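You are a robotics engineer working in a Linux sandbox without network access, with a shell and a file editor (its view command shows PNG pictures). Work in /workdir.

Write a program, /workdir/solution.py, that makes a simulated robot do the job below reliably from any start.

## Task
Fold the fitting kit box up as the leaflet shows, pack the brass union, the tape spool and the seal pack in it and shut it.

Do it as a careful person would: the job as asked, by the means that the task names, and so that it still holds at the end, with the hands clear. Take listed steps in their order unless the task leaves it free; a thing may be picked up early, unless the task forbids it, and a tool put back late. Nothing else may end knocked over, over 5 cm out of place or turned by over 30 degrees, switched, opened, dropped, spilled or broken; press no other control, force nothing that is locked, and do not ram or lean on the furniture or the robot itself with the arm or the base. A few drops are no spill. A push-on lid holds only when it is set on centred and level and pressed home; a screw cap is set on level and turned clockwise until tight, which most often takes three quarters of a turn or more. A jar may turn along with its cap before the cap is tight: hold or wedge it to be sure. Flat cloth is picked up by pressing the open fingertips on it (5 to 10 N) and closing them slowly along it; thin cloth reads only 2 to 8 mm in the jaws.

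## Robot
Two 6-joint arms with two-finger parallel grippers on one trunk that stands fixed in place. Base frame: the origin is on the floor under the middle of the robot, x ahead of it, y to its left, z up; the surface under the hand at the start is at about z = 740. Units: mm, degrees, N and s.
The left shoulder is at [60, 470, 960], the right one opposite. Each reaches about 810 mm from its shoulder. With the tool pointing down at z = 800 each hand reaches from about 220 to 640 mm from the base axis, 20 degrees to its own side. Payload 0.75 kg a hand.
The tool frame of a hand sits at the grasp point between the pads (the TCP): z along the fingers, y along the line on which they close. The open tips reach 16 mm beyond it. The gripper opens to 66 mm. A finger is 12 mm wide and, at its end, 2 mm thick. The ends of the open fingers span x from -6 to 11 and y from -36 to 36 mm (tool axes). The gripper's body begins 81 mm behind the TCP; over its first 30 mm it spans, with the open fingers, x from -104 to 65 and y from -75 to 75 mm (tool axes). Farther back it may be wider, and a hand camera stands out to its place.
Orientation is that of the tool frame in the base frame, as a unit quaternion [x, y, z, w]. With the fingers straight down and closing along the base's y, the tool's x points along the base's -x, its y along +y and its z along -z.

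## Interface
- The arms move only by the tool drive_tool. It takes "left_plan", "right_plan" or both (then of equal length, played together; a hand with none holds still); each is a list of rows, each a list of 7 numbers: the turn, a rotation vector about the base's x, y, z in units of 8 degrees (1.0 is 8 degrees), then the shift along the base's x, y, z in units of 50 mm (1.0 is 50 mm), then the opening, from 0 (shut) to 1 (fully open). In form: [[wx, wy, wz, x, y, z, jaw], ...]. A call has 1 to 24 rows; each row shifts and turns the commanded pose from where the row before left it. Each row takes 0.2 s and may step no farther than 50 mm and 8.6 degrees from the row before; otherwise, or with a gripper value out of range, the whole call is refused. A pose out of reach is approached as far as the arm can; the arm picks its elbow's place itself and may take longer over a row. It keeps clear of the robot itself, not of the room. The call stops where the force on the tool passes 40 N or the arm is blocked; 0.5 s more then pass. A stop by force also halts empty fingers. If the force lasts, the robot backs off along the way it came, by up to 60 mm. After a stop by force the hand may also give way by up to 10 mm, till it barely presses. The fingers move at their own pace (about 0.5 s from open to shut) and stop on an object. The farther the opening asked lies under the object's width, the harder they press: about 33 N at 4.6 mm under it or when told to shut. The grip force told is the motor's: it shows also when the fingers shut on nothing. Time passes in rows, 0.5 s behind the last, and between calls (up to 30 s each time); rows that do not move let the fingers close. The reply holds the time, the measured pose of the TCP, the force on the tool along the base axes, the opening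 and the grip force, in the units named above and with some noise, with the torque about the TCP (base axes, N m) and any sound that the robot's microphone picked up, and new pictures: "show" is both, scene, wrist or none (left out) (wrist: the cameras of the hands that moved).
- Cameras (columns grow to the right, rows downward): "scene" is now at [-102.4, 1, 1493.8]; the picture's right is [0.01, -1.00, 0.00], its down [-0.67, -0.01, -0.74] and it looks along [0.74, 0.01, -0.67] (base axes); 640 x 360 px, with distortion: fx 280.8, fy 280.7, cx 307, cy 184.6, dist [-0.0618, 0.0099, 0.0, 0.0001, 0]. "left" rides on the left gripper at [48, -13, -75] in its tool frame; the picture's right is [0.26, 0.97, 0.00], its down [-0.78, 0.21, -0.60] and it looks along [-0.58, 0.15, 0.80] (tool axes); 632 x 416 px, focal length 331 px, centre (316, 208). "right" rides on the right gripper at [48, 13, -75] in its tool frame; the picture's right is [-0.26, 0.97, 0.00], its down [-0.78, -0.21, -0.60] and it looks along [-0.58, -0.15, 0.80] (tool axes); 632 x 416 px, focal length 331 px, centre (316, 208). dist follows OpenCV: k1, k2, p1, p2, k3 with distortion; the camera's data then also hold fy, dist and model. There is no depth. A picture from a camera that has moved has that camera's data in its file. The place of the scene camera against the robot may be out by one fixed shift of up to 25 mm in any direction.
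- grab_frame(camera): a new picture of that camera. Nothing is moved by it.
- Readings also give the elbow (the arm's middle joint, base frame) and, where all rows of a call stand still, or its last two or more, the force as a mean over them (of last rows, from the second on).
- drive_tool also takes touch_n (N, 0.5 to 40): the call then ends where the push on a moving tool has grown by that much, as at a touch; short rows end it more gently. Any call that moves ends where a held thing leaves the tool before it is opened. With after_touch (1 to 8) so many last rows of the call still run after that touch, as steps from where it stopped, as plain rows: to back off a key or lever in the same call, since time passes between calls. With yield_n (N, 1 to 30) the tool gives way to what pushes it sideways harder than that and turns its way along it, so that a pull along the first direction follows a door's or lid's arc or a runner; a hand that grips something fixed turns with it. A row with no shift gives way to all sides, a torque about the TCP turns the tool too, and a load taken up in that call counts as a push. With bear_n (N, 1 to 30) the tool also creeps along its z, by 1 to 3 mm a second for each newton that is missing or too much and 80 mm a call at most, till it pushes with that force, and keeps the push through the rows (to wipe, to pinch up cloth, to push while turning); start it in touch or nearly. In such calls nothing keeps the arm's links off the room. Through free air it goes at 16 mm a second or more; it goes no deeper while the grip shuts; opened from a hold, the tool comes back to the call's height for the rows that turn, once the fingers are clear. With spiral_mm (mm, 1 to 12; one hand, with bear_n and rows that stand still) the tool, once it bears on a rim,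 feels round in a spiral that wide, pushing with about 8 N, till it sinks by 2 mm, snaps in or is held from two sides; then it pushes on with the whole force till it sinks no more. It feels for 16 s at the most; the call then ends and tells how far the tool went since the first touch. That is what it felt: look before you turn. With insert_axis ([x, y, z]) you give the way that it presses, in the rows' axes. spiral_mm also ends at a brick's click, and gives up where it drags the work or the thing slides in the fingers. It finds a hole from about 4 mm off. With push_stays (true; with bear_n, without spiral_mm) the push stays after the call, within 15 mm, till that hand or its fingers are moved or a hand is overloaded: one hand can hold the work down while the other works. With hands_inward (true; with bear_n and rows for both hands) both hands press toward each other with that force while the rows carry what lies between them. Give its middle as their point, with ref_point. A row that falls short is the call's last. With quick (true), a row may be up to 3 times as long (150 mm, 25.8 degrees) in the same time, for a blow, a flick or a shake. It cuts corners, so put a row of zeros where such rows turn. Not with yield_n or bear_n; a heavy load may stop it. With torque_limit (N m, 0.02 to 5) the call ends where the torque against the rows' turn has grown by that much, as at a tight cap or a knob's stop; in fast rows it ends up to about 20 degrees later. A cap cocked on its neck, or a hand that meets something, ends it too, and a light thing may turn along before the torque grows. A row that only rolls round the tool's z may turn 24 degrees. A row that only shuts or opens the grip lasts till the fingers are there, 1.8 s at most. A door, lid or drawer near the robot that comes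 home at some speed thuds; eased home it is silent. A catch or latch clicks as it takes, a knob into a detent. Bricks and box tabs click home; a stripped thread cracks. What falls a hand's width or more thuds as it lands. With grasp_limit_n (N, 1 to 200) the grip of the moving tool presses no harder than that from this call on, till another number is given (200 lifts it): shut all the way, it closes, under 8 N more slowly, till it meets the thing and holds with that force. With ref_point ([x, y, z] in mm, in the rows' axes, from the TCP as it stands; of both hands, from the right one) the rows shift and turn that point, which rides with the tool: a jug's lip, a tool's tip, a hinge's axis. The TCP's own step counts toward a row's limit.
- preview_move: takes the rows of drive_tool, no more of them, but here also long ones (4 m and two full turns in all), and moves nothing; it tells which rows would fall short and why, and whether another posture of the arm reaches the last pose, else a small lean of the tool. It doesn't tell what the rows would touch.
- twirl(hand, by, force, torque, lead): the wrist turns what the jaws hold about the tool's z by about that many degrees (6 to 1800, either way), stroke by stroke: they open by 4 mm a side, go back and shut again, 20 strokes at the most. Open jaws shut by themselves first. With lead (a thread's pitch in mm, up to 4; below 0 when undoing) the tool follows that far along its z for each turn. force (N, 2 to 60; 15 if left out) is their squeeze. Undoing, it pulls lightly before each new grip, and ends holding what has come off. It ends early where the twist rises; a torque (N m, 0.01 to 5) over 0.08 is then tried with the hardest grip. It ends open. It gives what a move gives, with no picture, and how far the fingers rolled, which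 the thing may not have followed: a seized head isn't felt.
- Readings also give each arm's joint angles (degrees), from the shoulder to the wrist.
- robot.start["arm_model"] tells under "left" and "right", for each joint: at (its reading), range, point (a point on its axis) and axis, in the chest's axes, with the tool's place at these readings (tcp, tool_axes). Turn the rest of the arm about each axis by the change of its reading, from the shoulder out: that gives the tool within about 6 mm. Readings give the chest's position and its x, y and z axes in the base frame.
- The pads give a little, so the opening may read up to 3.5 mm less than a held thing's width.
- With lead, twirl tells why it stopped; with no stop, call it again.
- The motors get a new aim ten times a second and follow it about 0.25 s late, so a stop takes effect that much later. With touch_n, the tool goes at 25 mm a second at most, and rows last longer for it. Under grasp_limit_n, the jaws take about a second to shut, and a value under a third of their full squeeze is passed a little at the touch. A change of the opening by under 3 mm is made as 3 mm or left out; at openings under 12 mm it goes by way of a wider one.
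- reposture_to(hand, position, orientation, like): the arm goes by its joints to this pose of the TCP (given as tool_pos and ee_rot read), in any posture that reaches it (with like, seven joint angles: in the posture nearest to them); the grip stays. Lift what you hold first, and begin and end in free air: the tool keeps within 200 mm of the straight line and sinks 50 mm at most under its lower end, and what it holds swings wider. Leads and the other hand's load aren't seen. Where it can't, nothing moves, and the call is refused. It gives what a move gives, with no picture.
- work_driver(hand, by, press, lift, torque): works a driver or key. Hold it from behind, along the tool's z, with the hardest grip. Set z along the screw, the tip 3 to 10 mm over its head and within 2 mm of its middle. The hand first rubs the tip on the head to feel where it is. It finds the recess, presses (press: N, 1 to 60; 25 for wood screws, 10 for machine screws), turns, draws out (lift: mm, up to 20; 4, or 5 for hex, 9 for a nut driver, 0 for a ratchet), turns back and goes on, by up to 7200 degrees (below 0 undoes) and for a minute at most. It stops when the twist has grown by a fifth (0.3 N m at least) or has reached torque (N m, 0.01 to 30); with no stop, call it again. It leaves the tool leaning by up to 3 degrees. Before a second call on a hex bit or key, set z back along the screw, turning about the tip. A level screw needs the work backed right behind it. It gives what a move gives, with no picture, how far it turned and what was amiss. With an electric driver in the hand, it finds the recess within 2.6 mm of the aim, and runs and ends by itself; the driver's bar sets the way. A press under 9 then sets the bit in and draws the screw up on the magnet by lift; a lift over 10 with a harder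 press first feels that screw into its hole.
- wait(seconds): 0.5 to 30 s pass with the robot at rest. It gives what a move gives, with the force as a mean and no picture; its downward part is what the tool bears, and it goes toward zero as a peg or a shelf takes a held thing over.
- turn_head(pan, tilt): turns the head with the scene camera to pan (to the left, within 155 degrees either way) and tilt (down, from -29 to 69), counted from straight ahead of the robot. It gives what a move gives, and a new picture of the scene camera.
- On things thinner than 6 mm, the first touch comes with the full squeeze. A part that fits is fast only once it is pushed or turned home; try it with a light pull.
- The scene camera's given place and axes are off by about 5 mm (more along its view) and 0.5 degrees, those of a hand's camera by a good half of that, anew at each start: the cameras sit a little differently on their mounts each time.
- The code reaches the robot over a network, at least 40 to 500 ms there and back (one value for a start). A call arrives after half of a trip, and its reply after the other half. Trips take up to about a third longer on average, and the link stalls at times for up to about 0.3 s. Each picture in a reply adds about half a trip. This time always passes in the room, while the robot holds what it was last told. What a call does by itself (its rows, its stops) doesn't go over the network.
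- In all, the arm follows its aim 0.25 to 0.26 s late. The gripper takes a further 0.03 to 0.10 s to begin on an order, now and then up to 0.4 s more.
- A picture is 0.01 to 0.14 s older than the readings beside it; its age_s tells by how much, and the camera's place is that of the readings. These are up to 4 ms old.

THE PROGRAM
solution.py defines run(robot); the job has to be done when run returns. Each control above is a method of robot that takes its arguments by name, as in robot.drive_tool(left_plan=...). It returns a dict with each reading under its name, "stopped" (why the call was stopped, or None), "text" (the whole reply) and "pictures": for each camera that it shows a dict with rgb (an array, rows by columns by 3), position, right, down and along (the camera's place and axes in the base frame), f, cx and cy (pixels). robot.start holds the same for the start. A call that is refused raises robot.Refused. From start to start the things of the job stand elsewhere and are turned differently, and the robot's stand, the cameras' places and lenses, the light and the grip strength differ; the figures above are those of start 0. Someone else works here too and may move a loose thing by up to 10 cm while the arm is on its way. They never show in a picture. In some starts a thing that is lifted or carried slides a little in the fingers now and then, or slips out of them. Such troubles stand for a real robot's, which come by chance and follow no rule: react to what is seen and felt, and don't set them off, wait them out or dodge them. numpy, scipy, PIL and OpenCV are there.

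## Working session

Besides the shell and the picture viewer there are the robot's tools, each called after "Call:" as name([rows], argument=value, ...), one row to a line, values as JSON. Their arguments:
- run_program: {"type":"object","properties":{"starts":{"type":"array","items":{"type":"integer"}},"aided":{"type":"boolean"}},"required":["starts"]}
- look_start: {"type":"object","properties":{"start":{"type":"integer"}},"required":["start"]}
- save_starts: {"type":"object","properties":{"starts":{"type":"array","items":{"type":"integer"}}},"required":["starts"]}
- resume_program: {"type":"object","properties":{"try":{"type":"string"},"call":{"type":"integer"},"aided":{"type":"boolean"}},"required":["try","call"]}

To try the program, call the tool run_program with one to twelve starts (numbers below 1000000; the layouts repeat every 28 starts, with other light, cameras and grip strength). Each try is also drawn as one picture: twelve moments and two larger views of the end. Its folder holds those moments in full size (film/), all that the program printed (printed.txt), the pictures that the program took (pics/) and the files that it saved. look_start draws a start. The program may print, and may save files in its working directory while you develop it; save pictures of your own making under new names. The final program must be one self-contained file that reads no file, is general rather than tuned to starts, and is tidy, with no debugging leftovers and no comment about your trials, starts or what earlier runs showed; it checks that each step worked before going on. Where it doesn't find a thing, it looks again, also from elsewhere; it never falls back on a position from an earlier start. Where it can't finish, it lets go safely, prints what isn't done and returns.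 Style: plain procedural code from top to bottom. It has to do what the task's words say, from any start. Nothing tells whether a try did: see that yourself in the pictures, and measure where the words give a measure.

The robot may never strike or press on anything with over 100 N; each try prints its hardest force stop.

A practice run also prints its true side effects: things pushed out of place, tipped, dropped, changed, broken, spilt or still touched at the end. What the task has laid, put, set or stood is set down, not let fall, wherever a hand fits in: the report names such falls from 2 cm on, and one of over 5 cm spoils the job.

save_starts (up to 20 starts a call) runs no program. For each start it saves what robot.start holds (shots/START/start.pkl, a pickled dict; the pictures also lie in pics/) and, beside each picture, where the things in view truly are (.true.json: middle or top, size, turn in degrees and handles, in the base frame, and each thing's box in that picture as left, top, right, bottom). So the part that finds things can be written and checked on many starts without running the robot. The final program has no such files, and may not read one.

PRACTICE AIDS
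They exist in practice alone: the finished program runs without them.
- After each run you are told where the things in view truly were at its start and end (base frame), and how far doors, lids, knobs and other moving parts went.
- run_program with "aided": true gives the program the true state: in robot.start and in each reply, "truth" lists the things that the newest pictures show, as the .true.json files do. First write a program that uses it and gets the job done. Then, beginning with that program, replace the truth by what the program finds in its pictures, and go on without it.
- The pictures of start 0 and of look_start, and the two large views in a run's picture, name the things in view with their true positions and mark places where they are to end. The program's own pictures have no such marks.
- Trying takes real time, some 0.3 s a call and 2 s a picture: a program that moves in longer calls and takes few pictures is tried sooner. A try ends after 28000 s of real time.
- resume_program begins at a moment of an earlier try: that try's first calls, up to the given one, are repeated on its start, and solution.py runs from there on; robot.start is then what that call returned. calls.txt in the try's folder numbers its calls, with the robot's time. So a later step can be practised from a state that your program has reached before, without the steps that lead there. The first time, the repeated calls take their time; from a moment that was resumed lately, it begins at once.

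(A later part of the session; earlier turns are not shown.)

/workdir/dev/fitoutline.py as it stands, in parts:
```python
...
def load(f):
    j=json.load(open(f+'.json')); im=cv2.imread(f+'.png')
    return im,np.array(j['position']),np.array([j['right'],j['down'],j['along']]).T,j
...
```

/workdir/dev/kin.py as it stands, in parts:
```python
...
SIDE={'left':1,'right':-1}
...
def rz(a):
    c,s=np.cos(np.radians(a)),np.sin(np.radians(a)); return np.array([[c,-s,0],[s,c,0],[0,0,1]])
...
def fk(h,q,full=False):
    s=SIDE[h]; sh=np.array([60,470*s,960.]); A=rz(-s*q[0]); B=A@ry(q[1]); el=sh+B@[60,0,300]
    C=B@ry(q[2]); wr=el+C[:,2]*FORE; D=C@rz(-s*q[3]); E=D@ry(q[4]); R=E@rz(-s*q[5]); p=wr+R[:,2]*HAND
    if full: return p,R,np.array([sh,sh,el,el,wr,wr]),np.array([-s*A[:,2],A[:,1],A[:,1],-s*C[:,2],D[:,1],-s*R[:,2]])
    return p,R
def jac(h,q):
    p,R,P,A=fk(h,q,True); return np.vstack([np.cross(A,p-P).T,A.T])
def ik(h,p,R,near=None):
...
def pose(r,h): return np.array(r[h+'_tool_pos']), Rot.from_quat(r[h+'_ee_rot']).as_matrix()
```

```bash
cd /workdir; cat > tmp/t.py <<'EOF'
import sys,pickle; sys.path.insert(0,'dev')
from kin import *
np.set_printoptions(linewidth=200,suppress=True,precision=2)
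for run in ('005_start13','005_start4'):
  st,L=pickle.load(open(f'runs/{run}/log.pkl','rb'))
  for hh in SIDE:
    D=[];E=[];T=[]
    for h,q0,q,r in L:
        if h!=hh: continue
        qr=ik(h,*pose(r,h),q); 
        W=np.r_[np.array(r[h+'_wrist_force'])/1000,r[h+'_wrist_torque']]
        tau=jac(h,qr).T@W
        D.append(q-q0);E.append(qr-q);T.append(tau)
        if run=='005_start13' and h=='left': print(q-q0,qr-q,tau)
    D,E,T=map(np.array,(D,E,T))
    print(run,hh)
    for j in range(6):
        big=abs(D[:,j])>4
        A=np.c_[np.sign(D[big,j]),np.ones(big.sum())]; c=np.linalg.lstsq(A,E[big,j],rcond=None)[0]
        k=np.linalg.lstsq(np.c_[E[:,j],np.ones(len(E))],T[:,j],rcond=None)[0]
        print(j,c,np.std(E[big,j]-A@c).round(2),'Nm/deg',k,np.std(T[:,j]-k[0]*E[:,j]).round(2))
EOF
python3 tmp/t.py
```

```text
[-29.44 -24.31  37.33  -0.   -14.22 -29.24] [-0.49 -0.07 -0.39  0.41  0.55 -0.69] [ 0.24 -0.16 -2.12  0.24 -1.21  0.09]
[ 29.68  39.44 -21.1    1.77 -33.75 -41.42] [-0.42 -0.63  1.2   1.75  0.55 -1.41] [-0.02  0.19  2.33 -0.01  1.5   0.08]
[  8.74  11.44 -17.09  -2.06   2.32  13.44] [-0.59 -0.61  1.7   1.86 -0.38 -2.14] [ 0.31  0.55  3.14 -0.01  1.92 -0.08]
[-0.78 -1.04  1.3  -1.08  1.16  0.23] [-0.34  0.4   0.76  1.61 -0.08 -1.86] [ 0.51  0.77 -0.6   0.11 -0.73 -0.08]
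[-5.8   0.33  3.5  17.37  6.59 23.34] [ 0.13 -0.    1.03  0.5  -0.69 -0.79] [-0.07 -0.23 -1.86 -0.02 -1.25 -0.15]
[-0.34  0.92 -6.05 -7.12  7.86 15.02] [ 0.13 -0.89  2.05  0.32 -0.9  -0.38] [ 0.46  0.71  3.16 -0.05  1.99 -0.08]
[ 2.33  1.4  -0.55 -0.09 -0.17  2.23] [-0.28 -0.99  2.13  0.36 -0.76 -0.84] [ 0.08  0.41  3.01 -0.31  2.06 -0.13]
[ 3.48  2.83  2.82 -7.35 -7.66  0.87] [-0.34 -0.81  0.76  0.74 -0.39 -1.07] [-0.07 -1.89 -1.65  0.04 -0.47 -0.02]
[-0.42 -2.53  0.77  6.81 -2.02  9.25] [ 0.09  0.6   0.86 -0.24 -0.42 -0.1 ] [-0.61  0.12 -3.1  -0.25 -2.15 -0.18]
[-2.17 -0.45  0.21 -0.38  0.59 -0.01] [ 0.19  0.43  1.38  0.13 -0.98 -0.19] [-0.36  0.87 -1.82 -0.05 -1.62 -0.04]
[-2.54 -3.57  9.8  -2.97 -2.6  -8.2 ] [ 0.1   0.43  1.12  0.45 -0.66  0.37] [-0.13 -0.15 -3.44  0.25 -2.17  0.16]
[ 0.78 -0.43 -6.38 -3.01  7.37 25.06] [-0.24  0.42  1.75 -0.18 -0.72  0.14] [-0.46  1.5   0.63 -0.19 -0.18 -0.07]
[-0.52  1.12 -1.02  0.64  1.37 -2.22] [ 0.25 -0.7   2.29 -0.25 -1.42  0.55] [ 0.14  0.75  2.16 -0.01  1.2   0.05]
[  3.79   3.47 -11.01  -8.3    6.97  13.06] [ 0.   -0.6   1.78 -0.37 -0.97  0.08] [-0.41  0.85  3.28  0.01  2.11 -0.09]
[ -0.2    2.55  -6.08  17.98 -16.83  -5.12] [ 0.18 -0.81  2.26 -0.67 -1.07  0.99] [0.57 0.57 2.77 0.01 1.98 0.06]
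[-1.04  2.67  2.8   2.95 -2.74  1.96] [ 0.42 -0.63  0.95 -0.94 -0.63  0.5 ] [ 0.69 -2.26 -1.53  0.14 -0.27 -0.12]
[ -4.13 -16.93  30.49  -2.66  -9.98  -6.45] [ 0.56  0.75  0.4  -0.81 -0.78  1.14] [-0.01  0.9  -2.14  0.15 -1.48  0.02]
[  5.46   4.08   1.84  -5.88 -12.15   0.07] [ 0.4  -0.62  0.54 -0.9  -0.61  1.65] [ 0.18 -2.34 -1.85  0.17 -0.5   0.1 ]
[2.61 2.41 1.29 1.05 1.32 0.45] [ 0.29 -1.12  1.36 -0.97 -1.24  1.33] [ 0.03 -1.85 -1.48 -0.02 -0.53 -0.06]
[ -6.1   -7.81 -10.03  36.33   8.81 -38.64] [ 0.57  0.34  2.13  0.46 -1.4   0.  ] [ 0.67  2.51  2.12 -0.22  0.52  0.07]
[-10.74   3.04  13.38 -42.33  -0.53 -24.59] [-0.15 -0.42  0.2   1.79  0.07 -1.69] [ 0.26 -1.09 -0.35  0.18 -0.02  0.12]
[ 1.73  0.01 -1.64 -2.43  2.45  1.53] [-0.63 -0.48  1.45  1.96 -0.53 -1.98] [ 0.17  0.91  2.32 -0.04  1.08 -0.09]
[  7.39  -2.47 -18.1   -3.4   26.13 -31.9 ] [-0.61  1.02  0.66  1.44  0.67 -0.86] [-0.63  1.98  1.8  -0.12  0.39  0.1 ]
[-14.04  19.06 -16.18   9.41   6.66  -9.34] [-0.32 -0.77  1.44  1.15  0.6  -0.54] [ 0.23 -0.05  1.54  0.01  1.32  0.09]
[-1.94  1.93 -1.2   0.81 -0.86 -1.72] [-0.33 -0.31  0.69  0.93  1.36 -0.37] [ 0.56  1.11  3.83 -0.    2.56  0.12]
[  8.27   0.71 -10.26   0.07  -0.17  -4.37] [-0.44  0.16  0.27  1.26  1.41 -0.4 ] [0.59 1.23 3.7  0.02 2.63 0.09]
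[ -5.42 -11.1   22.08   9.89  -3.99  -9.77] [-0.45  1.58 -0.58  0.92  1.49 -0.52] [-0.59  0.04 -3.07  0.13 -2.23  0.08]
[-1.95 -2.57 -2.55 -2.59 -2.46  2.  ] [-0.43  1.74  0.    1.38  1.66 -1.3 ] [-0.15  2.78  1.82 -0.32  0.15 -0.08]
[  5.16  -4.32  10.65 -18.3  -12.67 -15.24] [-0.72  1.32 -1.01  1.6   2.5  -1.09] [ 0.13  0.08 -3.01  0.15 -2.03  0.16]
[-6.12 -4.63 16.99 32.45  0.89  9.87] [-0.23  0.99 -0.48  0.7   1.64 -1.04] [-0.25  0.29 -2.51  0.15 -1.61 -0.15]
[ 0.11 -2.23  0.15  0.26 -0.02 -1.76] [-0.48  1.12 -0.51  1.18  1.67 -0.99] [-0.44  0.16 -2.89  0.38 -1.88  0.05]
[ -0.72   4.92 -10.91  20.95  13.55  25.01] [-0.19 -0.26  1.03  0.64  0.53 -0.73] [ 0.97  0.4   2.43 -0.85  1.3  -0.17]
[ 28.08  18.07 -29.41 -54.66  -1.21  59.97] [-0.17 -0.64  1.66  0.75 -0.39 -0.87] [-0.28  1.63  4.05  0.01  2.57 -0.11]
[-0.39  2.23 -0.7   0.02  2.58 -1.6 ] [-0.07 -1.05  2.29  0.69 -1.11 -0.13] [0.12 0.73 2.79 0.31 1.88 0.14]
[-42.24 -62.54  52.22   5.83  13.21  -1.02] [-0.1  -0.1  -0.75  0.36  0.48 -0.17] [ 0.09 -0.32 -2.09  0.13 -1.26  0.11]
005_start13 left
0 [-0.16 -0.21] 0.36 Nm/deg [0.2 0.1] 0.39
1 [-0.64  0.05] 0.46 Nm/deg [0.57 0.35] 1.07
2 [-0.84  0.65] 0.61 Nm/deg [ 1.68 -1.24] 1.94
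3 [-0.07  0.49] 0.72 Nm/deg [0. 0.] 0.22
4 [-0.19 -0.08] 0.95 Nm/deg [-0.33  0.15] 1.54
5 [-0.13 -0.52] 0.77 Nm/deg [0.02 0.01] 0.1
005_start13 right
0 [-0.09 -0.09] 0.39 Nm/deg [ 0.05 -0.01] 0.4
1 [-0.38 -0.06] 0.66 Nm/deg [0.18 0.71] 1.03
2 [-0.17  0.62] 1.27 Nm/deg [0.25 0.36] 2.63
3 [0.04 0.29] 1.04 Nm/deg [-0.03  0.06] 0.2
4 [0.06 0.2 ] 1.0 Nm/deg [0.12 0.07] 1.9
5 [-0.26 -0.15] 0.87 Nm/deg [0.05 0.01] 0.09
005_start4 left
0 [-0.21 -0.21] 0.38 Nm/deg [ 0.4  -0.05] 0.56
1 [-0.6   0.39] 0.7 Nm/deg [0.46 0.19] 1.19
2 [-0.63  0.34] 0.94 Nm/deg [ 1.2  -0.27] 2.01
3 [-0.18  0.28] 1.18 Nm/deg [ 0.02 -0.01] 0.17
4 [-0.14  0.04] 0.85 Nm/deg [-0.32  0.13] 1.5
5 [-0.15 -0.72] 0.94 Nm/deg [-0.02 -0.01] 0.08
005_start4 right
0 [-0.02 -0.29] 0.29 Nm/deg [-0.09  0.01] 0.4
1 [-0.49  0.09] 0.72 Nm/deg [0.35 0.47] 0.95
2 [-0.28 -0.04] 1.31 Nm/deg [0.19 0.54] 2.35
3 [-0.15  0.73] 0.91 Nm/deg [ 0.   -0.05] 0.19
4 [-0.07  1.28] 1.38 Nm/deg [0.04 0.15] 1.66
5 [-0.36 -0.47] 0.82 Nm/deg [0.04 0.01] 0.09
```

```bash
cd /workdir; cat > tmp/t.py <<'EOF'
import sys,pickle; sys.path.insert(0,'dev')
from kin import *
np.set_printoptions(linewidth=200,suppress=True,precision=1)
for run in ('005_start4',):
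  st,L=pickle.load(open(f'runs/{run}/log.pkl','rb'))
  for hh in ['right']:
    pe=np.zeros(6)
    for h,q0,q,r in L:
        if h!=hh: continue
        p,R=fk(h,q); pr,Rr=pose(r,h); qr=ik(h,pr,Rr,q); e=qr-q
        print(q-q0,pr-p,Rot.from_matrix(Rr@R.T).as_rotvec(degrees=True),np.array(r[h+'_wrist_force']),r['time_s'],[l for l in r['text'].split('\n') if not l.startswith(('left','right','time','chest','head'))])
EOF
python3 tmp/t.py | cut -c1-220
```

```text
[-40.5 -38.   53.1  -0.1 -16.2 -40.1] [-1.   0.8  6.1] [ 0.7  0.2 -0.2] [4.4 2.4 2. ] 3.8 []
[ 25.5  36.  -21.3  -1.2 -14.1 -11.2] [-3.7 -4.8  0.9] [ 0.4  1.1 -0.5] [-5.4 -5.5 -0.2] 83.7 []
[ 11.9   7.6 -17.1  10.9  -0.8  17.7] [-1.  -3.9  1.5] [-0.1  0.4  0.3] [-4.6 -8.9 -1.1] 85.7 []
[ 1.1  2.2  2.2  2.2 -1.8  2.9] [ 1.6 -1.2  3.4] [0.3 0.2 0.1] [-2.1 -3.3  1.7] 87.0 []
[ -4.   -5.4  19.1 -13.5  -7.9   6.2] [-3.8 -1.3 -2.6] [-0.1  0.8  0.3] [ 5.7  7.7 -3.1] 88.8 []
[ 12.4  18.2 -30.2 -10.4   0.9 -33.9] [-3.6 -5.9 -0.4] [-0.3  1.9 -0.1] [-3.7 -8.5  0.3] 91.5 []
[ 0.3 -1.9 -2.5 -2.6  0.8  0.8] [ -2.4  -7.3 -14.9] [-1.9  2.2  0.3] [ 0.4  0.9 -3.7] 92.8 []
[-16.   -6.5   7.1  16.1  13.1 -15.3] [-1.9 -2.9 -8.4] [-0.3  2.  -0.3] [ 7.5  9.8 -2. ] 94.8 []
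[ 10.7   8.1 -12.6  -2.3   4.8  -8.1] [-3.4 -4.7 -0.6] [-0.3  1.6 -0.4] [ -6.6 -11.   -0.2] 96.6 []
[ 1.7  1.   0.1 -2.   1.4 -3. ] [-2.1 -4.7  0.7] [-0.4  2.  -0.5] [ -4.4 -11.    0.2] 97.9 []
[-15.2 -17.4  29.6   3.7 -15.2 -29.2] [-4.2 -3.  -4. ] [-1.2  2.4 -0.4] [ 6.9  6.6 -2.6] 99.9 []
[  4.7  -0.6   9.7 -13.  -14.3   8.6] [-2.7 -5.3 -5. ] [-1.2  2.3  0. ] [ 5.7  6.2 -3.6] 101.5 []
[ 1.  -2.  -2.   2.4  2.6  1.3] [-4.5 -7.3 -9. ] [-1.8  2.7  0.2] [ 0.4 -1.7 -4.3] 102.9 []
[-18.   -6.6  15.7  18.2 -17.8 -12. ] [-5.  -0.3 -2.3] [-0.3  2.4  0.4] [ 6.1  4.1 -1.9] 104.7 []
[ -6.9   3.2 -20.7   9.9  36.8   2.7] [-5.  -1.8  2.4] [0.2 1.7 0.4] [-7.8 -3.4 -1.5] 106.7 []
[-1.6 -0.2 -0.9 -2.3 -1.6 -2.7] [-5.4 -1.5  1.7] [ 0.1  2.5 -0.1] [-6.5 -2.6 -0.6] 108.1 []
[  3.4   7.7 -16.4 -15.8   5.  -26.9] [-3.5 -3.7  0.8] [-0.6  2.5 -0.5] [-7.8 -5.5 -1.2] 110.5 []
[  6.9  18.2 -22.4   0.6  12.    7.9] [-4.2 -3.3  1.6] [-0.8  2.4 -0.1] [-11.2  -8.4   0.1] 112.3 []
[ 2.8 -1.6 -0.7 -1.5  0.9  0.4] [ -6.4  -3.2 -12.5] [-1.6  3.6  0.1] [ 0.   0.1 -4.3] 113.7 []
[ -2.6   2.5  -8.   16.9   0.2 -18.2] [-4.6 -2.4 -1.2] [-1.5  2.4  0.2] [-11.6  -8.7  -0.7] 115.5 []
[  4.3   1.1   3.4 -12.4  -1.3  -6.7] [ 0.  -3.   3.2] [-1.   1.8 -0.6] [1.6 1.2 2.9] 117.2 []
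[ 1.6 -2.9 -1.8  0.6  0.5  1.9] [ -2.6  -3.6 -16.8] [-2.7  3.4  0. ] [ 1.4  0.7 -4.4] 118.6 []
[11.8  3.9 -1.8 -1.   1.5 41.9] [-1.9 -2.6  0.2] [-1.1  2.2  0.5] [ -8.  -12.6  -0.9] 120.6 []
[ -2.9 -11.   24.2 -17.1 -25.1   0.5] [ -3.6  -3.2 -11.3] [-1.7  2.9 -0.1] [ 8.  10.6 -1.4] 122.5 []
[-2.5 -0.8 -0.6  0.1 -0.9  1.4] [ -4.6  -5.7 -15.8] [-2.4  3.3  0.4] [ 2.   2.7 -4.1] 123.9 []
[ -3.1 -21.3  39.9  52.8 -20.   55.2] [-4.5 -1.2 -3.3] [-0.1  0.6  0.5] [ 4.6  6.5 -2. ] 128.0 []
[-31.5   9.1  -2.7  10.6  29.7 -49.9] [-3.2 -1.8  3.2] [ 0.5  1.3 -0.3] [-6.7 -2.1  2.5] 130.2 []
[-2.4 -2.6 -1.1 -2.5 -0.6  0.5] [-4.3 -0.3 -3.8] [ 0.9  2.3 -0. ] [-0.4  0.5 -5.2] 131.8 []
[ 48.8  28.4 -63.2 -47.1  19.1  89. ] [-4.1 -4.6 -2.7] [-0.   0.5  0.4] [ -7.3 -14.6  -0.9] 134.6 []
[  3.2  -1.2   8.3  -5.9 -10.8  55.4] [ 0.5 -4.2 -5.7] [-0.6 -0.3 -0.1] [5.5 9.1 0.9] 137.2 []
[-2.5 -0.2  0.3  0.4 -2.8  1.6] [-2.5 -5.3 -8.3] [-1.3 -0.3 -0.1] [ 2.2  3.  -1.7] 138.6 []
[ -39.3  -25.5   36.1   22.1  -16.6 -244.2] [-2.1 -0.7 -6.2] [-2.   2.8  0.3] [ 8.3  4.8 -0.8] 145.5 []
[ 37.5   6.7  20.6 -94.5 -27.2 -19.6] [-0.7 -2.6  3.6] [-0.2 -0.8 -1. ] [1.1 0.3 1.8] 150.7 []
[ 1.3 -1.2 -0.2  1.4  2.  -1.5] [-1.7 -7.1 -8.3] [-1.4 -0.1 -0.9] [ 0.9  0.7 -5.5] 152.1 []
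[-42.5 -44.8   9.8  76.   47.7 186.5] [-0.1 -0.1  5.3] [ 0.7 -0.   0.7] [5.  2.2 1.3] 161.5 []
```

```bash
cd /workdir; cat > dev/flat.py <<'EOF'
import cv2
from scipy.ndimage import map_coordinates
HALF=np.array([(0,-188.4),(27.3,-188.4),(29.3,-191.4),(60.4,-191.4),(62.4,-188.4),(75.8,-188.4),(79,-133.4),(83,-133.4),(83,-79),(85,-79),(85,-138.1),(120.6,-138.1),(130.7,-118),(130.7,-78.8),(132.5,-78.8),(132.5,78.8),(130.7,78.8),(130.7,116.4),(120.6,136.6),(85,136.6),(85,79),(81.6,79),(81.6,133.4),(77.8,133.4),(77.8,139),(87.3,141.2),(99.4,151.3),(110.6,167.6),(120.1,186.3),(120.1,262.7),(78,279.5),(78,286.4),(72.4,286.4),(60.6,329),(0,329)],float)
SLOT=np.array([(26.5,-77.4),(26.5,-72.8),(63.2,-72.8),(63.2,-77.4),(26.5,-77.4)])
def flat_samples():
    P=[];N=[];C=[]
    for poly in (HALF,SLOT):
        for i,(a,b) in enumerate(zip(poly,poly[1:])):
            L=np.linalg.norm(b-a); d=(b-a)/L
            if L<7: continue
            n=int(L/5)
            for t in (np.arange(n)+1)/(n+1):
                for m in (1,-1):
                    P.append((a+(b-a)*t)*[m,1]); N.append([d[1]*m,-d[0]]); C.append(poly is HALF and i not in (7,9,18,19,21,24))
    return np.c_[P,np.zeros(len(P))],np.c_[N,np.zeros(len(P))],np.array(C)
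FP,FN,FC=flat_samples()
def sm(im,q): return map_coordinates(im,[q[...,1],q[...,0]],order=1,mode='nearest')
def fit_flat(pic,t,R):
    """t,R: camera in the frame of the blank's top face"""
    f=pic['rgb'].astype('f4'); H,W=f.shape[:2]
    fing=cv2.morphologyEx((f.max(2)<75).astype('u1'),cv2.MORPH_OPEN,np.ones((9,9)))
    fing=cv2.dilate(fing,np.ones((5,5))).astype('f4')
    g=cv2.GaussianBlur(f,(0,0),.7); ch=(g[...,0]-g[...,2])
    cardv=np.percentile(ch[fing==0],85); feat=np.clip(ch/cardv,-.5,1.2)
    def proj(x,P):
        c=(P-t-x[3:])@(Rot.from_rotvec(x[:3]).as_matrix()@R); return c[:,:2]/np.maximum(c[:,2:],5)*pic['f']+[pic['cx']-.5,pic['cy']-.5]
    x=np.zeros(6); pri=np.array([1/.05]*3+[1/10]*3)
    for rng in (45,35,25,16,10,6,4,3,2.5,2.5):
        k=FC if rng>5 else np.ones(len(FP),bool); P,N=FP[k],FN[k]
        u=proj(x,P); tn=proj(x,P+np.cross([0,0,1],N))-u; un=np.c_[tn[:,1],-tn[:,0]]; un/=np.linalg.norm(un,axis=1)[:,None]+1e-9
        un*=np.sign(((proj(x,P+N)-u)*un).sum(1))[:,None]
        s=np.arange(-rng,rng+.01,1 if rng>5 else .25); q=u[:,None]+un[:,None]*s[None,:,None]
        if rng>5: d=3; G=sm(feat,q-un[:,None]*d)-sm(feat,q+un[:,None]*d); th=.45
        else: d=.8; G=sm(g[...,0],q-un[:,None]*d)-sm(g[...,0],q+un[:,None]*d); th=18
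        bad=(sm(fing,q+un[:,None]*d)>0)|(sm(fing,q)>0)|(q<2).any(2)|(q>[W-3,H-3]).any(2)
        G[bad]=0; G*=1-.3*(s/rng)**2; j=G.argmax(1); ok=(G.max(1)>th)&~bad[:,len(s)//2]
        tgt=(u+un*s[j][:,None])[ok]; P=P[ok]; un=un[ok]
        for _ in range(3):
            r=((proj(x,P)-tgt)*un).sum(1); J=np.stack([((proj(x+e,P)-tgt)*un).sum(1)-r for e in np.eye(6)*1e-4],1)/1e-4
            c=max(rng/4,.6); w=1/(1+(r/c)**2)/c**2*.3
            Hh=J.T@(J*w[:,None])+np.diag(pri**2); x=x-np.linalg.solve(Hh,J.T@(w*r)+pri**2*x)
    return t+x[3:],Rot.from_rotvec(x[:3]).as_matrix()@R,int((abs(r)<1).sum()),np.median(abs(r)) if len(r) else 9,Hh
def cam_of(pic): return np.array(pic['position']),np.array([pic['right'],pic['down'],pic['along']]).T
def true_box(truth):
    T={x['name']:x for x in truth}; A=[];B=[]
    K={'fitting kit box':(0,0),'inner wall':(0,-164.6),'front wall':(0,-107.2),'back wall':(0,107.2),'lid':(0,209.3),'lid flap':(0,306.9),'right side':(107.2,0),'left side':(-107.2,0),'right lid wing':(96.6,212.6),'left lid wing':(-96.6,212.6),'right front ear':(107.1,-107.5),'left front ear':(-107.1,-107.5),'right back ear':(107.1,106.8),'left back ear':(-107.1,106.8),'wall top':(0,-136.1)}
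    for n,p in K.items():
        n=n if n.startswith('fit') else 'fitting kit box '+n
        if n in T: A.append(complex(*p)); B.append(complex(*T[n]['centre'][:2]))
    A=np.array(A);B=np.array(B); z=((B-B.mean())*np.conj(A-A.mean())).sum(); z/=abs(z); c=B.mean()-z*A.mean()
    return np.array([c.real,c.imag,743.]),rz(np.degrees(np.angle(z)))
EOF
cat > tmp/t.py <<'EOF'
import sys,pickle; sys.path.insert(0,'dev')
from kin import *
exec(open('dev/flat.py').read())
np.set_printoptions(linewidth=200,suppress=True,precision=1)
out=[]
for run in ('005_start13','005_start4'):
    st,L=pickle.load(open(f'runs/{run}/log.pkl','rb')); tb,Rb=true_box(st['truth'])
    for h,q0,q,r in L:
        if h=='scene' or not r['pictures']: continue
        pic=r['pictures'][h]; t,R=cam_of(pic)
        t1,R1,n,e,H=fit_flat(pic,Rb.T@(t-tb),Rb.T@R); t1=Rb@t1+tb; R1=Rb@R1
        p,Rt=pose(r,h); D=R1@R.T; p1=D@(p-t)+t1
        out.append((run,h,q0,q,ik(h,p,Rt,q),t,R,t1,R1,n,e,H,Rb))
        if run=='005_start4' and h=='right': print(n,round(e,2),p1-p,Rt.T@Rot.from_matrix(D).as_rotvec(degrees=True),ik(h,p1,D@Rt,q)-ik(h,p,Rt,q),q,Rt.T@Rot.from_matrix(Rt@fk(h,q)[1].T).as_rotvec(degrees=True))
pickle.dump(out,open('tmp/cal.pkl','wb'))
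EOF
time python3 tmp/t.py | cut -c1-220
```

```text
186 0.01 [ 2.   5.9 -3.8] [ 1.  -1.6 -0.5] [ 1.   0.4  0.1 -1.4 -2.   1.1] [46.  17.7 99.2 -1.2 63.6  9.4] [-1.   0.7  0.5]
237 0.01 [ 0.   7.4 -3.7] [ 0.3 -1.8 -0.5] [ 1.   0.5 -0.1 -1.4 -2.   1. ] [57.9 25.3 82.2  9.7 62.8 27.1] [-0.2  0.4 -0.2]
249 0.01 [-0.3  7.1 -4.4] [ 0.1 -1.8 -0.6] [ 1.   0.5 -0.  -1.2 -2.1  0.8] [59.  27.5 84.3 11.9 61.  30. ] [-0.4  0.  -0. ]
181 0.01 [ 0.6  6.5 -3.4] [-0.2 -1.7 -0.7] [ 0.9  0.5  0.  -1.1 -2.   0.8] [ 55.   22.1 103.4  -1.6  53.   36.2] [-0.2  0.8 -0.3]
176 0.02 [-2.2 11.2 -1.4] [ 0.9 -1.6 -0.7] [ 1.   1.  -1.3 -1.4 -1.2  1.1] [ 67.4  40.3  73.3 -12.   53.9   2.3] [-1.6  0.9  0.3]
184 0.01 [-2.1 11.3 -0.7] [ 1.  -1.7 -0.6] [ 1.   1.  -1.3 -1.5 -1.1  1.1] [ 67.7  38.4  70.8 -14.5  54.7   3.1] [-1.6  2.4 -0.4]
187 0.03 [ 0.1  8.3 -4.2] [ 1.6 -1.2 -0.4] [ 1.1  0.6 -0.2 -1.4 -1.9  1.3] [ 51.7  31.9  77.9   1.5  67.8 -12.3] [-1.6  1.2  0.4]
208 0.01 [-1.9  9.6 -4. ] [ 1.8 -1.  -0.3] [ 1.2  0.8 -0.6 -1.4 -1.8  1.3] [ 62.4  40.   65.3  -0.8  72.6 -20.4] [-1.6  0.5  0.4]
186 0.01 [-2.1  9.7 -4. ] [ 1.8 -0.9 -0.3] [ 1.2  0.8 -0.6 -1.4 -1.7  1.2] [ 64.1  40.9  65.4  -2.8  74.  -23.4] [-2.   0.5  0.4]
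269 0.01 [-0.9  9.  -4.2] [ 2.1  0.  -0.6] [ 1.4  0.5  0.1 -1.5 -2.2  1.6] [ 48.9  23.5  95.    0.9  58.7 -52.6] [-2.6  0.7  0.5]
254 0.02 [-1.7 11.1 -3.2] [ 1.9 -0.5 -0.8] [ 1.5  0.7 -0.3 -1.7 -2.   1.9] [ 53.6  22.9 104.7 -12.1  44.4 -44. ] [-2.6  0.5 -0.2]
278 0.01 [-1.6 10.6 -3.2] [ 1.9 -0.5 -0.8] [ 1.4  0.7 -0.2 -1.8 -2.   1.9] [ 54.6  20.9 102.7  -9.7  46.9 -42.7] [-3.1  1.  -0.3]
258 0.01 [ 1.1  8.5 -2.1] [ 1.7 -0.3 -1.1] [ 1.5  0.6 -0.1 -2.1 -2.2  2.1] [ 36.6  14.3 118.4   8.5  29.2 -54.7] [-2.4  0.5  0.1]
291 0.01 [ 0.6  5.8 -5.4] [ 2.   0.3 -0.5] [ 1.4  0.2  0.5 -1.4 -2.5  1.2] [ 29.7  17.5  97.7  18.4  66.  -52. ] [-1.7  0.3 -0. ]
243 0.02 [ 1.1  5.7 -5.1] [ 2.   0.3 -0.5] [ 1.3  0.2  0.6 -1.4 -2.5  1.2] [ 28.1  17.4  96.8  16.1  64.4 -54.7] [-2.4  0.4  0.6]
339 0.01 [-0.1  6.6 -3.7] [ 1.9  1.2 -0.4] [ 1.3 -0.3  1.2 -1.6 -2.7  1.5] [ 31.5  25.1  80.4   0.3  69.4 -81.6] [-2.5 -0.4  0.6]
271 0.01 [-1.4  7.5 -5.1] [ 2.   1.  -0.1] [ 1.3 -0.3  1.4 -1.4 -2.8  1.3] [ 38.4  43.3  58.    1.   81.4 -73.7] [-2.5 -0.1  0.1]
258 0.01 [-1.3  7.6 -4.9] [ 2.   1.  -0.1] [ 1.2 -0.2  1.3 -1.4 -2.7  1.3] [ 41.2  41.7  57.3  -0.6  82.3 -73.3] [-3.9 -0.  -0.1]
221 0.02 [-2.9  8.8 -4.8] [ 1.5  1.5 -0.1] [ 1.4 -0.5  1.7 -1.5 -3.   1.1] [ 38.6  44.1  49.3  16.3  82.5 -91.5] [-2.7 -0.3  0.6]
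213 0.01 [-3.1  8.2 -4.7] [ 1.5  1.6 -0.1] [ 1.3 -0.5  1.8 -1.4 -3.   1.3] [ 42.9  45.2  52.8   4.   81.2 -98.2] [-1.8 -0.8  0.7]
195 0.01 [-3.1  8.3 -4.3] [ 1.5  1.6 -0.1] [ 1.3 -0.6  1.8 -1.5 -3.   1.3] [ 44.5  42.3  51.    4.6  81.7 -96.2] [-4.2 -0.9  0.4]
144 0.02 [-3.   9.1 -4.6] [ 2.2  0.2 -0.1] [ 1.3  0.2  0.5 -1.5 -2.4  1.3] [ 56.3  46.2  49.1   3.5  83.2 -54.4] [-2.5  0.3 -0.3]
226 0.03 [-1.8 10.8 -1.6] [ 2.1  0.  -0.6] [ 1.3  0.6 -0.4 -1.7 -1.6  1.5] [ 53.5  35.2  73.3 -13.5  58.2 -53.8] [-3.3  0.4 -0.2]
234 0.01 [-1.2 10.4 -1.6] [ 2.   0.  -0.6] [ 1.2  0.5 -0.2 -1.7 -1.7  1.5] [ 51.   34.4  72.7 -13.5  57.3 -52.4] [-3.9  0.9 -0.9]
287 0.02 [-0.   5.6 -4.2] [ 0.7 -1.3 -1. ] [ 1.2  0.6 -0.1 -1.1 -2.3  0.8] [ 47.9  13.2 112.6  39.4  37.3   2.8] [-0.2  0.8 -0.1]
312 0.01 [-2.2  3.7 -8.8] [ 2.1  0.3 -0.3] [ 1.4  0.2  0.6 -0.9 -2.6  0.4] [ 16.4  22.2 109.9  50.   66.9 -47.2] [-1.1  0.4  0.9]
298 0.01 [-1.6  3.5 -8.4] [ 2.1  0.2 -0.4] [ 1.3  0.1  0.7 -1.  -2.6  0.4] [ 14.1  19.6 108.8  47.5  66.3 -46.7] [-1.9  0.9  1.3]
184 0.02 [-0.8  6.3 -4. ] [-0.2 -2.  -0.1] [ 0.8  0.1  0.7 -1.2 -2.3  0.9] [62.8 48.  45.6  0.4 85.4 42.3] [-0.2  0.5 -0.4]
165 0.01 [-1.8  5.4 -2.8] [-1.8 -0.7 -0.3] [ 0.7 -0.2  1.1 -1.  -2.4  0.9] [66.  46.8 53.9 -5.5 74.6 97.7] [ 0.3 -0.5 -0. ]
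166 0.02 [-1.6  5.3 -2.8] [-1.8 -0.7 -0.3] [ 0.7 -0.2  1.2 -1.2 -2.5  0.9] [63.5 46.6 54.2 -5.1 71.8 99.3] [ 1.  -1.  -0.1]
287 0.01 [-2.4  6.  -4. ] [ 0.1  2.  -0.7] [ 1.4 -0.6  1.8 -1.5 -3.1  1.2] [  24.2   21.1   90.3   17.    55.1 -144.9] [-2.8 -2.   0.4]
139 0.03 [-7.5  9.1 -3.5] [-0.1  2.2 -0.9] [ 0.8  0.4  0.2 -2.3 -1.7  2. ] [  61.7   27.8  110.9  -77.5   28.  -164.4] [-0.6 -1.1  0.5]
145 0.02 [-7.3  8.8 -3.3] [-0.2  2.2 -0.9] [ 0.7  0.4  0.2 -2.3 -1.7  1.9] [  63.    26.6  110.7  -76.    30.  -165.9] [ 0.6 -1.6 -0.3]
real	0m9.366s
user	0m8.886s
sys	0m0.502s
```

```bash
cd /workdir; cat > tmp/t2.py <<'EOF'
import sys,pickle; sys.path.insert(0,'dev')
from kin import *
from scipy.optimize import least_squares
np.set_printoptions(linewidth=200,suppress=True,precision=2)
O=pickle.load(open('tmp/cal.pkl','rb'))
def grav(h,q):
    p,R,P,A=fk(h,q,True)
    ms=[(.8,P[1]+(P[2]-P[1])*.68,2),(.75,P[2]+(P[4]-P[2])*.55,3),(.85,P[4]+R@[-8,0,85],6)]
    t=np.zeros(6)
    for m,c,n in ms: t[:n]+=(np.cross(c-P[:n],[0,0,-9.81e-3*m])*A[:n]).sum(1)
    return t
for run in ('005_start13','005_start4'):
  for hh in SIDE:
    D=[o for o in O if o[0]==run and o[1]==hh and o[9]>100]
    G=np.array([grav(hh,o[4]) for o in D])
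    print(run,hh,len(D))
    E=np.array([o[4]-o[3] for o in D]); dq=np.array([o[3]-o[2] for o in D])
    for j in range(6):
        big=abs(dq[:,j])>4
        A=np.c_[np.sign(dq[big,j]),np.ones(big.sum()),G[big,j]]; c=np.linalg.lstsq(A,E[big,j],rcond=None)[0]
        print('   cmd',j,c,np.std(E[big,j]-A@c).round(2),G[:,j].std().round(2))
    for mode in (0,1,2):
      def res(x,raw=False):
        r=[]
        for o,g in zip(D,G):
            q=o[4]; p,R=fk(hh,q); tc=R.T@(o[5]-p); Rc=R.T@o[6]
            p1,R1=fk(hh,q+x[:6]+x[12:18]*g*(mode>0)+x[18:24]*np.tanh(g/.05)*(mode>1))
            t2=p1+R1@(tc+x[6:9]); R2=R1@Rot.from_rotvec(x[9:12],degrees=True).as_matrix()@Rc
            dR=o[8]@R2.T; e=dR@(p1-t2)+o[7]-p1
            r.append(np.r_[e,Rot.from_matrix(dR).as_rotvec(degrees=True)*4])
        if raw: return np.array(r)
        return np.r_[np.ravel(r),x[:6]/3*.5,x[6:9]/2*.5,x[9:12]/.3*.5,x[12:]*.3]
      s=least_squares(res,np.zeros(24),loss='soft_l1'); r=res(s.x,True)
      print('  ',mode,s.x[:6],s.x[6:12],s.x[12:18],s.x[18:],'rms',r.std(0)/[1,1,1,4,4,4])
EOF
python3 tmp/t2.py
```

```text
005_start13 left 33
   cmd 0 [-0.19 -0.17  0.  ] 0.37 0.0
   cmd 1 [-0.8  -0.11  0.04] 0.31 0.72
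   cmd 2 [-0.78  0.89 -0.05] 0.63 0.25
   cmd 3 [-0.38  0.25 -3.43] 0.67 0.11
   cmd 4 [-0.73  0.81 -6.63] 0.79 0.11
   cmd 5 [-0.16 -0.77 24.57] 0.7 0.01
   0 [ 0.14  0.07 -0.06 -0.42  0.11 -4.33] [ 2.78 -0.18 -0.81 -0.19 -0.07  0.02] [0. 0. 0. 0. 0. 0.] [0. 0. 0. 0. 0. 0.] rms [0.18 0.17 0.2  0.03 0.04 0.04]
   1 [ 0.14  0.21 -0.1  -0.42  0.09 -4.33] [ 2.81 -0.2  -0.96 -0.19 -0.06  0.02] [-0.   -0.02  0.01 -0.19 -0.03  0.12] [0. 0. 0. 0. 0. 0.] rms [0.18 0.15 0.19 0.02 0.05 0.03]
   2 [ 0.15  0.16 -0.06 -0.43  0.09 -4.33] [ 2.81 -0.21 -0.95 -0.18 -0.06  0.02] [ 0.   -0.01  0.01 -0.07 -0.11 -0.05] [ 0.    0.05 -0.02 -0.02  0.03  0.03] rms [0.19 0.16 0.19 0.02 0.05 0.02]
005_start13 right 33
   cmd 0 [-0.11 -0.06  0.  ] 0.41 0.0
   cmd 1 [-0.46 -0.46  0.06] 0.68 1.15
   cmd 2 [ 0.09 -2.42  0.93] 1.23 0.3
   cmd 3 [-0.31  0.22 -4.02] 0.84 0.16
   cmd 4 [ 0.04  0.14 -0.4 ] 1.03 0.12
   cmd 5 [-0.11 -0.45 26.06] 0.82 0.01
   0 [ 0.03 -0.58  0.45  0.9  -0.88  5.17] [-2.49 -0.02  5.25  0.05  0.35  0.02] [0. 0. 0. 0. 0. 0.] [0. 0. 0. 0. 0. 0.] rms [0.64 0.97 0.84 0.1  0.14 0.11]
   1 [ 0.04 -0.54  0.06  0.89 -0.89  5.17] [-2.66  0.1   5.34 -0.01  0.29  0.01] [ 0.   -0.01  0.12  0.79  0.28  0.62] [0. 0. 0. 0. 0. 0.] rms [0.59 0.92 0.84 0.09 0.15 0.09]
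   2 [ 0.03 -0.41  0.02  0.89 -0.89  5.15] [-2.59  0.08  5.32 -0.01  0.31  0.02] [-0.   -0.01  0.13  1.29  0.29 -0.05] [-0.   -0.13  0.01 -0.11 -0.01  0.1 ] rms [0.6  0.89 0.83 0.09 0.15 0.09]
005_start4 left 33
   cmd 0 [-0.17 -0.25  0.  ] 0.36 0.0
   cmd 1 [-0.97 -4.64  0.68] 0.48 0.81
   cmd 2 [-0.86  5.24 -1.49] 0.91 0.27
   cmd 3 [-0.12  0.31  0.42] 1.22 0.17
   cmd 4 [-0.44  0.68 -5.67] 0.78 0.13
   cmd 5 [ -0.04  -0.74 -10.74] 0.89 0.02
   0 [-0.91  0.35 -0.77  1.2   1.91 -1.59] [-0.    2.2   1.24 -0.29  0.41 -0.02] [0. 0. 0. 0. 0. 0.] [0. 0. 0. 0. 0. 0.] rms [0.45 0.52 0.53 0.19 0.15 0.1 ]
   1 [-0.92  0.88 -1.14  1.22  1.84 -1.62] [-0.06  2.15  0.96 -0.29  0.4  -0.02] [-0.   -0.07  0.12 -0.1   0.26  0.79] [0. 0. 0. 0. 0. 0.] rms [0.43 0.5  0.44 0.19 0.15 0.08]
   2 [-0.92  0.68 -0.88  1.21  1.84 -1.62] [-0.06  2.14  0.96 -0.29  0.4  -0.02] [-0.   -0.07  0.12  0.04  0.22 -0.01] [ 0.    0.21 -0.27 -0.03  0.01  0.09] rms [0.43 0.5  0.44 0.19 0.15 0.08]
005_start4 right 33
   cmd 0 [-0.04 -0.27  0.  ] 0.3 0.0
   cmd 1 [-0.69 -0.94  0.16] 0.64 1.14
   cmd 2 [-0.29  1.3  -0.38] 1.37 0.32
   cmd 3 [-0.1   0.76  0.45] 0.94 0.15
   cmd 4 [-0.07  1.32 -0.34] 1.45 0.13
   cmd 5 [-0.35 -0.51 14.16] 0.81 0.02
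   0 [ 1.04 -0.32  0.48 -1.37 -1.77  1.1 ] [-2.41 -0.05  4.51  0.07  0.08 -0.  ] [0. 0. 0. 0. 0. 0.] [0. 0. 0. 0. 0. 0.] rms [0.47 0.98 0.37 0.1  0.14 0.09]
   1 [ 1.04 -0.54  0.53 -1.34 -1.74  1.1 ] [-2.48 -0.1   4.8   0.07  0.06 -0.  ] [ 0.    0.02 -0.01  0.56 -0.04 -1.29] [0. 0. 0. 0. 0. 0.] rms [0.47 0.91 0.32 0.13 0.12 0.06]
   2 [ 1.04 -0.41  0.39 -1.34 -1.74  1.1 ] [-2.47 -0.11  4.76  0.08  0.06 -0.  ] [-0.    0.02 -0.    0.7   0.15 -0.21] [ 0.   -0.13  0.12 -0.03 -0.04 -0.11] rms [0.46 0.9  0.31 0.13 0.12 0.07]
```

```bash
cd /workdir; cat > tmp/t3.py <<'EOF'
import sys,pickle; sys.path.insert(0,'dev')
from kin import *
np.set_printoptions(linewidth=200,suppress=True,precision=1)
FR=np.array([.2,.7,.6,.1,.3,.2])
for run in ('005_start13',):
  st,L=pickle.load(open(f'runs/{run}/log.pkl','rb'))
  for hh in SIDE:
    for h,q0,q,r in L:
        if h!=hh: continue
        pr,Rr=pose(r,h); qr=ik(h,pr,Rr,q)
        if abs(q-q0).max()<3.1: continue
        p,R=fk(h,q); pr,Rr=fk(h,qr+FR*np.clip((q-q0)/3,-1,1)*[1,1,1,1,1,1])
        w=Rot.from_matrix(Rr@R.T).as_rotvec(degrees=True)
        print(h[0],np.round(q).astype(int),np.round(q-q0).astype(int),pr-p,w,R.T@w)
EOF
python3 tmp/t3.py | cut -c1-220
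```

```text
l [ 21 -18 121   0  78  21] [-29 -24  37   0 -14 -29] [-1.7  2.4  2.3] [-0.5 -0.1 -0.1] [ 0.5 -0.1  0.1]
l [ 50  21  99   2  44 -21] [ 30  39 -21   2 -34 -41] [-4.8  1.8 -3.8] [-0.1  1.4 -0.4] [1.4 0.4 0.1]
l [59 33 82  0 46 -7] [  9  11 -17  -2   2  13] [-3.7  4.5 -7. ] [ 0.3  1.4 -0.7] [1.3 0.9 0.3]
l [52 32 87 16 54 16] [-6  0  4 17  7 23] [-5.7  6.1 -8.2] [ 0.7  1.  -0.1] [-0.2  1.2 -0.2]
l [52 33 81  9 62 31] [ 0  1 -6 -7  8 15] [-4.1  3.  -1.2] [ 0.   0.2 -0.1] [0.  0.2 0.1]
l [58 37 83  1 54 34] [ 3  3  3 -7 -8  1] [-3.2  4.3 -4.8] [ 0.2  0.6 -0.5] [0.1 0.7 0.5]
l [57 35 84  8 52 44] [ 0 -3  1  7 -2  9] [-2.1  3.4 -5. ] [0.4 0.1 0. ] [-0.4  0.2 -0.1]
l [53 31 94  5 50 35] [-3 -4 10 -3 -3 -8] [-4.5  5.7 -5.3] [0.3 0.5 0.5] [-0.2  0.5 -0.6]
l [54 30 88  2 57 60] [ 1  0 -6 -3  7 25] [-1.7  6.3 -8.1] [1.  0.4 0.4] [-1.   0.3 -0.4]
l [57 35 76 -6 66 71] [  4   3 -11  -8   7  13] [-2.5  3.1 -6.6] [ 0.7 -0.  -0.2] [-0.7 -0.2  0.2]
l [57 37 70 12 49 66] [  0   3  -6  18 -17  -5] [-1.6  3.1 -6.9] [ 0.4 -0.1  0.6] [-0.3 -0.5 -0.5]
l [ 51  23 103  13  36  62] [ -4 -17  30  -3 -10  -6] [-2.5  2.2 -4.9] [ 0.4 -0.4  0.2] [-0.3 -0.5  0. ]
l [ 57  27 105   7  24  62] [  5   4   2  -6 -12   0] [-4.8  1.1 -4.3] [ 0.2 -0.   0.3] [-0.2 -0.2 -0.2]
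l [53 22 96 44 34 23] [ -6  -8 -10  36   9 -39] [-4.4  2.6 -4.9] [0.2 0.2 0.4] [-0.2 -0.1 -0.5]
l [ 43  25 109   2  34  -1] [-11   3  13 -42  -1 -25] [-5.2  3.8 -5.6] [ 0.1  1.3 -0.3] [0.9 1.1 0.1]
l [ 52  22  90  -4  62 -31] [  7  -2 -18  -3  26 -32] [-3.2  2.9 -4.5] [ 0.5  1.8 -0.1] [1.8 0.7 0.1]
l [ 38  41  73   5  69 -41] [-14  19 -16   9   7  -9] [-5.6  4.8 -2.6] [-0.   2.   0.2] [ 2.   0.4 -0.3]
l [ 44  44  62   6  68 -47] [  8   1 -10   0   0  -4] [-3.9  1.1 -1.4] [ 0.   1.8 -0.2] [ 1.8  0.1 -0.1]
l [ 39  33  84  16  64 -57] [ -5 -11  22  10  -4 -10] [-2.8  4.5 -6.4] [0.3 2.1 0.1] [ 2.   0.3 -0.6]
l [ 42  26  92  -5  49 -70] [  5  -4  11 -18 -13 -15] [-4.2  4.8 -5. ] [0.9 2.5 0.1] [ 2.7 -0.2 -0.2]
l [ 36  21 109  28  50 -60] [-6 -5 17 32  1 10] [-5.2  2.9 -1.3] [ 0.1  2.  -0.4] [ 1.9  0.5 -0.2]
l [ 35  24  98  49  63 -37] [ -1   5 -11  21  14  25] [-3.6  1.7 -3.2] [-0.2  1.4 -0.3] [ 1.1  0.7 -0.6]
l [63 42 69 -6 62 23] [ 28  18 -29 -55  -1  60] [-4.   2.7 -6.1] [ 0.4  0.8 -0.5] [0.3 0.8 0.5]
l [ 21 -18 121   0  78  21] [-42 -63  52   6  13  -1] [-2.5  0.7  4.3] [-0.5 -0.   0.2] [ 0.5 -0.  -0.2]
r [ 21 -18 121   0  78  21] [-31 -35  51   0 -17 -31] [-1.5 -0.9  3.9] [ 0.6 -0.1 -0.1] [-0.6 -0.1  0.1]
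r [46 18 99 -1 64  9] [ 25  36 -21  -1 -14 -11] [-2.7 -3.9 -0.9] [0.4 0.9 0.1] [-0.9  0.5 -0.2]
r [58 25 82 10 63 27] [ 12   8 -17  11  -1  18] [-1.5 -3.9 -2.7] [-0.3  0.5  0.1] [ 0.   0.6 -0. ]
r [46 37 75  2 70 45] [-13  11  -6  -5   9  19] [-2.4 -4.9 -2.2] [-0.2  0.5 -0.3] [0.2 0.5 0.3]
r [35 28 93 25 49 24] [-10  -9  18  23 -21 -21] [-4.2 -4.4 -3.9] [-0.2  0.6 -0.8] [0.2 0.2 0.9]
r [ 48  13 113  39  37   3] [ 12 -15  19  16 -11 -18] [-4.7 -2.9 -2.5] [-0.1  0.6 -0.6] [0.  0.2 0.8]
r [ 52  32  78   2  68 -12] [  4  19 -35 -38  31 -15] [-1.8 -3.8 -3. ] [-0.2  1.9 -0.4] [-1.6  1.   0.5]
r [52 54 38  1 91 22] [  0  20 -42  -3  25  31] [-3.2 -3.5 -6. ] [-0.1  0.9  0.1] [-0.4  0.8 -0.1]
r [63 48 46  0 85 42] [10 -6  8  0 -5 21] [-5.2 -2.6 -8.8] [-0.3  0.6  0.1] [ 0.1  0.6 -0.1]
r [58 35 65 -3 74 69] [ -5 -11  22  -1 -12  25] [-2.5 -3.3 -6.3] [-0.6  0.2 -0.1] [0.6 0.  0.1]
r [ 56  30  92 -21  47  96] [ -2  -5  27 -18 -27  27] [-4.5 -3.7 -5.7] [-0.8  0.1  0.5] [ 0.6 -0.1 -0.7]
r [ 52  15 113  -4  27  71] [ -7 -16  21  19 -21 -22] [-3.5 -5.4 -2.6] [-0.5  0.  -0.3] [ 0.5 -0.2  0.1]
r [ 62  43  61 -13  55 114] [ 11  28 -52  -8  28  42] [-4.6 -3.  -8.4] [-1.6 -0.4 -0.3] [ 0.9 -1.4 -0.3]
r [ 54  41  59 -15  70 125] [-9  0 -1 -5 12 10] [ -0.9  -5.3 -10.8] [-2.3  0.3 -0.4] [ 1.1 -2.1 -0.3]
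r [66 47 54 -6 75 98] [ 12   6  -5  10   5 -28] [-3.1 -3.9 -3.5] [-1.1 -0.3 -0.1] [ 0.8 -0.8 -0.1]
r [ 16  22 110  50  67 -47] [ -48  -24   57   58   -6 -142] [-2.8 -1.8  1.2] [ 0.5  1.1 -0.7] [-0.9 -0.1  1.1]
r [ 30  18  98  18  66 -52] [ 13  -5 -12 -32  -1  -5] [-1.7 -2.3  1.2] [ 0.5  1.8 -0.3] [-1.8 -0.1  0.7]
r [ 31  25  80   0  69 -82] [ -1   9 -17 -17   3 -30] [-3.8  0.  -2.5] [-0.7  2.9  0.1] [-2.9 -0.5  0. ]
r [ 38  43  58   1  81 -74] [  7  18 -22   1  12   8] [-4.1 -3.7 -3.9] [-0.7  2.6  0.1] [-2.7 -0.3 -0.1]
r [ 34  46  51   4  84 -75] [-5  6 -6  2  2 -3] [-0.4 -2.9 -5.1] [-0.5  2.6 -0.4] [-2.7 -0.4  0.5]
r [ 43  45  53   4  81 -98] [  8  -1   2   0  -3 -23] [-4.4  0.1 -4.9] [-1.6  2.4 -0.2] [-2.7 -0.8  0.4]
r [ 37  14 118   8  29 -55] [ -4 -30  66   4 -51  42] [-5.1 -3.3 -0. ] [0.  1.9 0.7] [-2.   0.1 -0.2]
r [  62   28  111  -77   28 -164] [  25   14   -8  -86   -1 -110] [-2.  -3.2 -0.6] [-1.2 -0.5 -0.7] [ 0.  -1.4 -0.4]
r [ 21 -18 121   0  78  21] [-39 -43  11  80  50 185] [-4.5 -1.   4.6] [0.5 0.5 0.2] [-0.5  0.5 -0.2]
```

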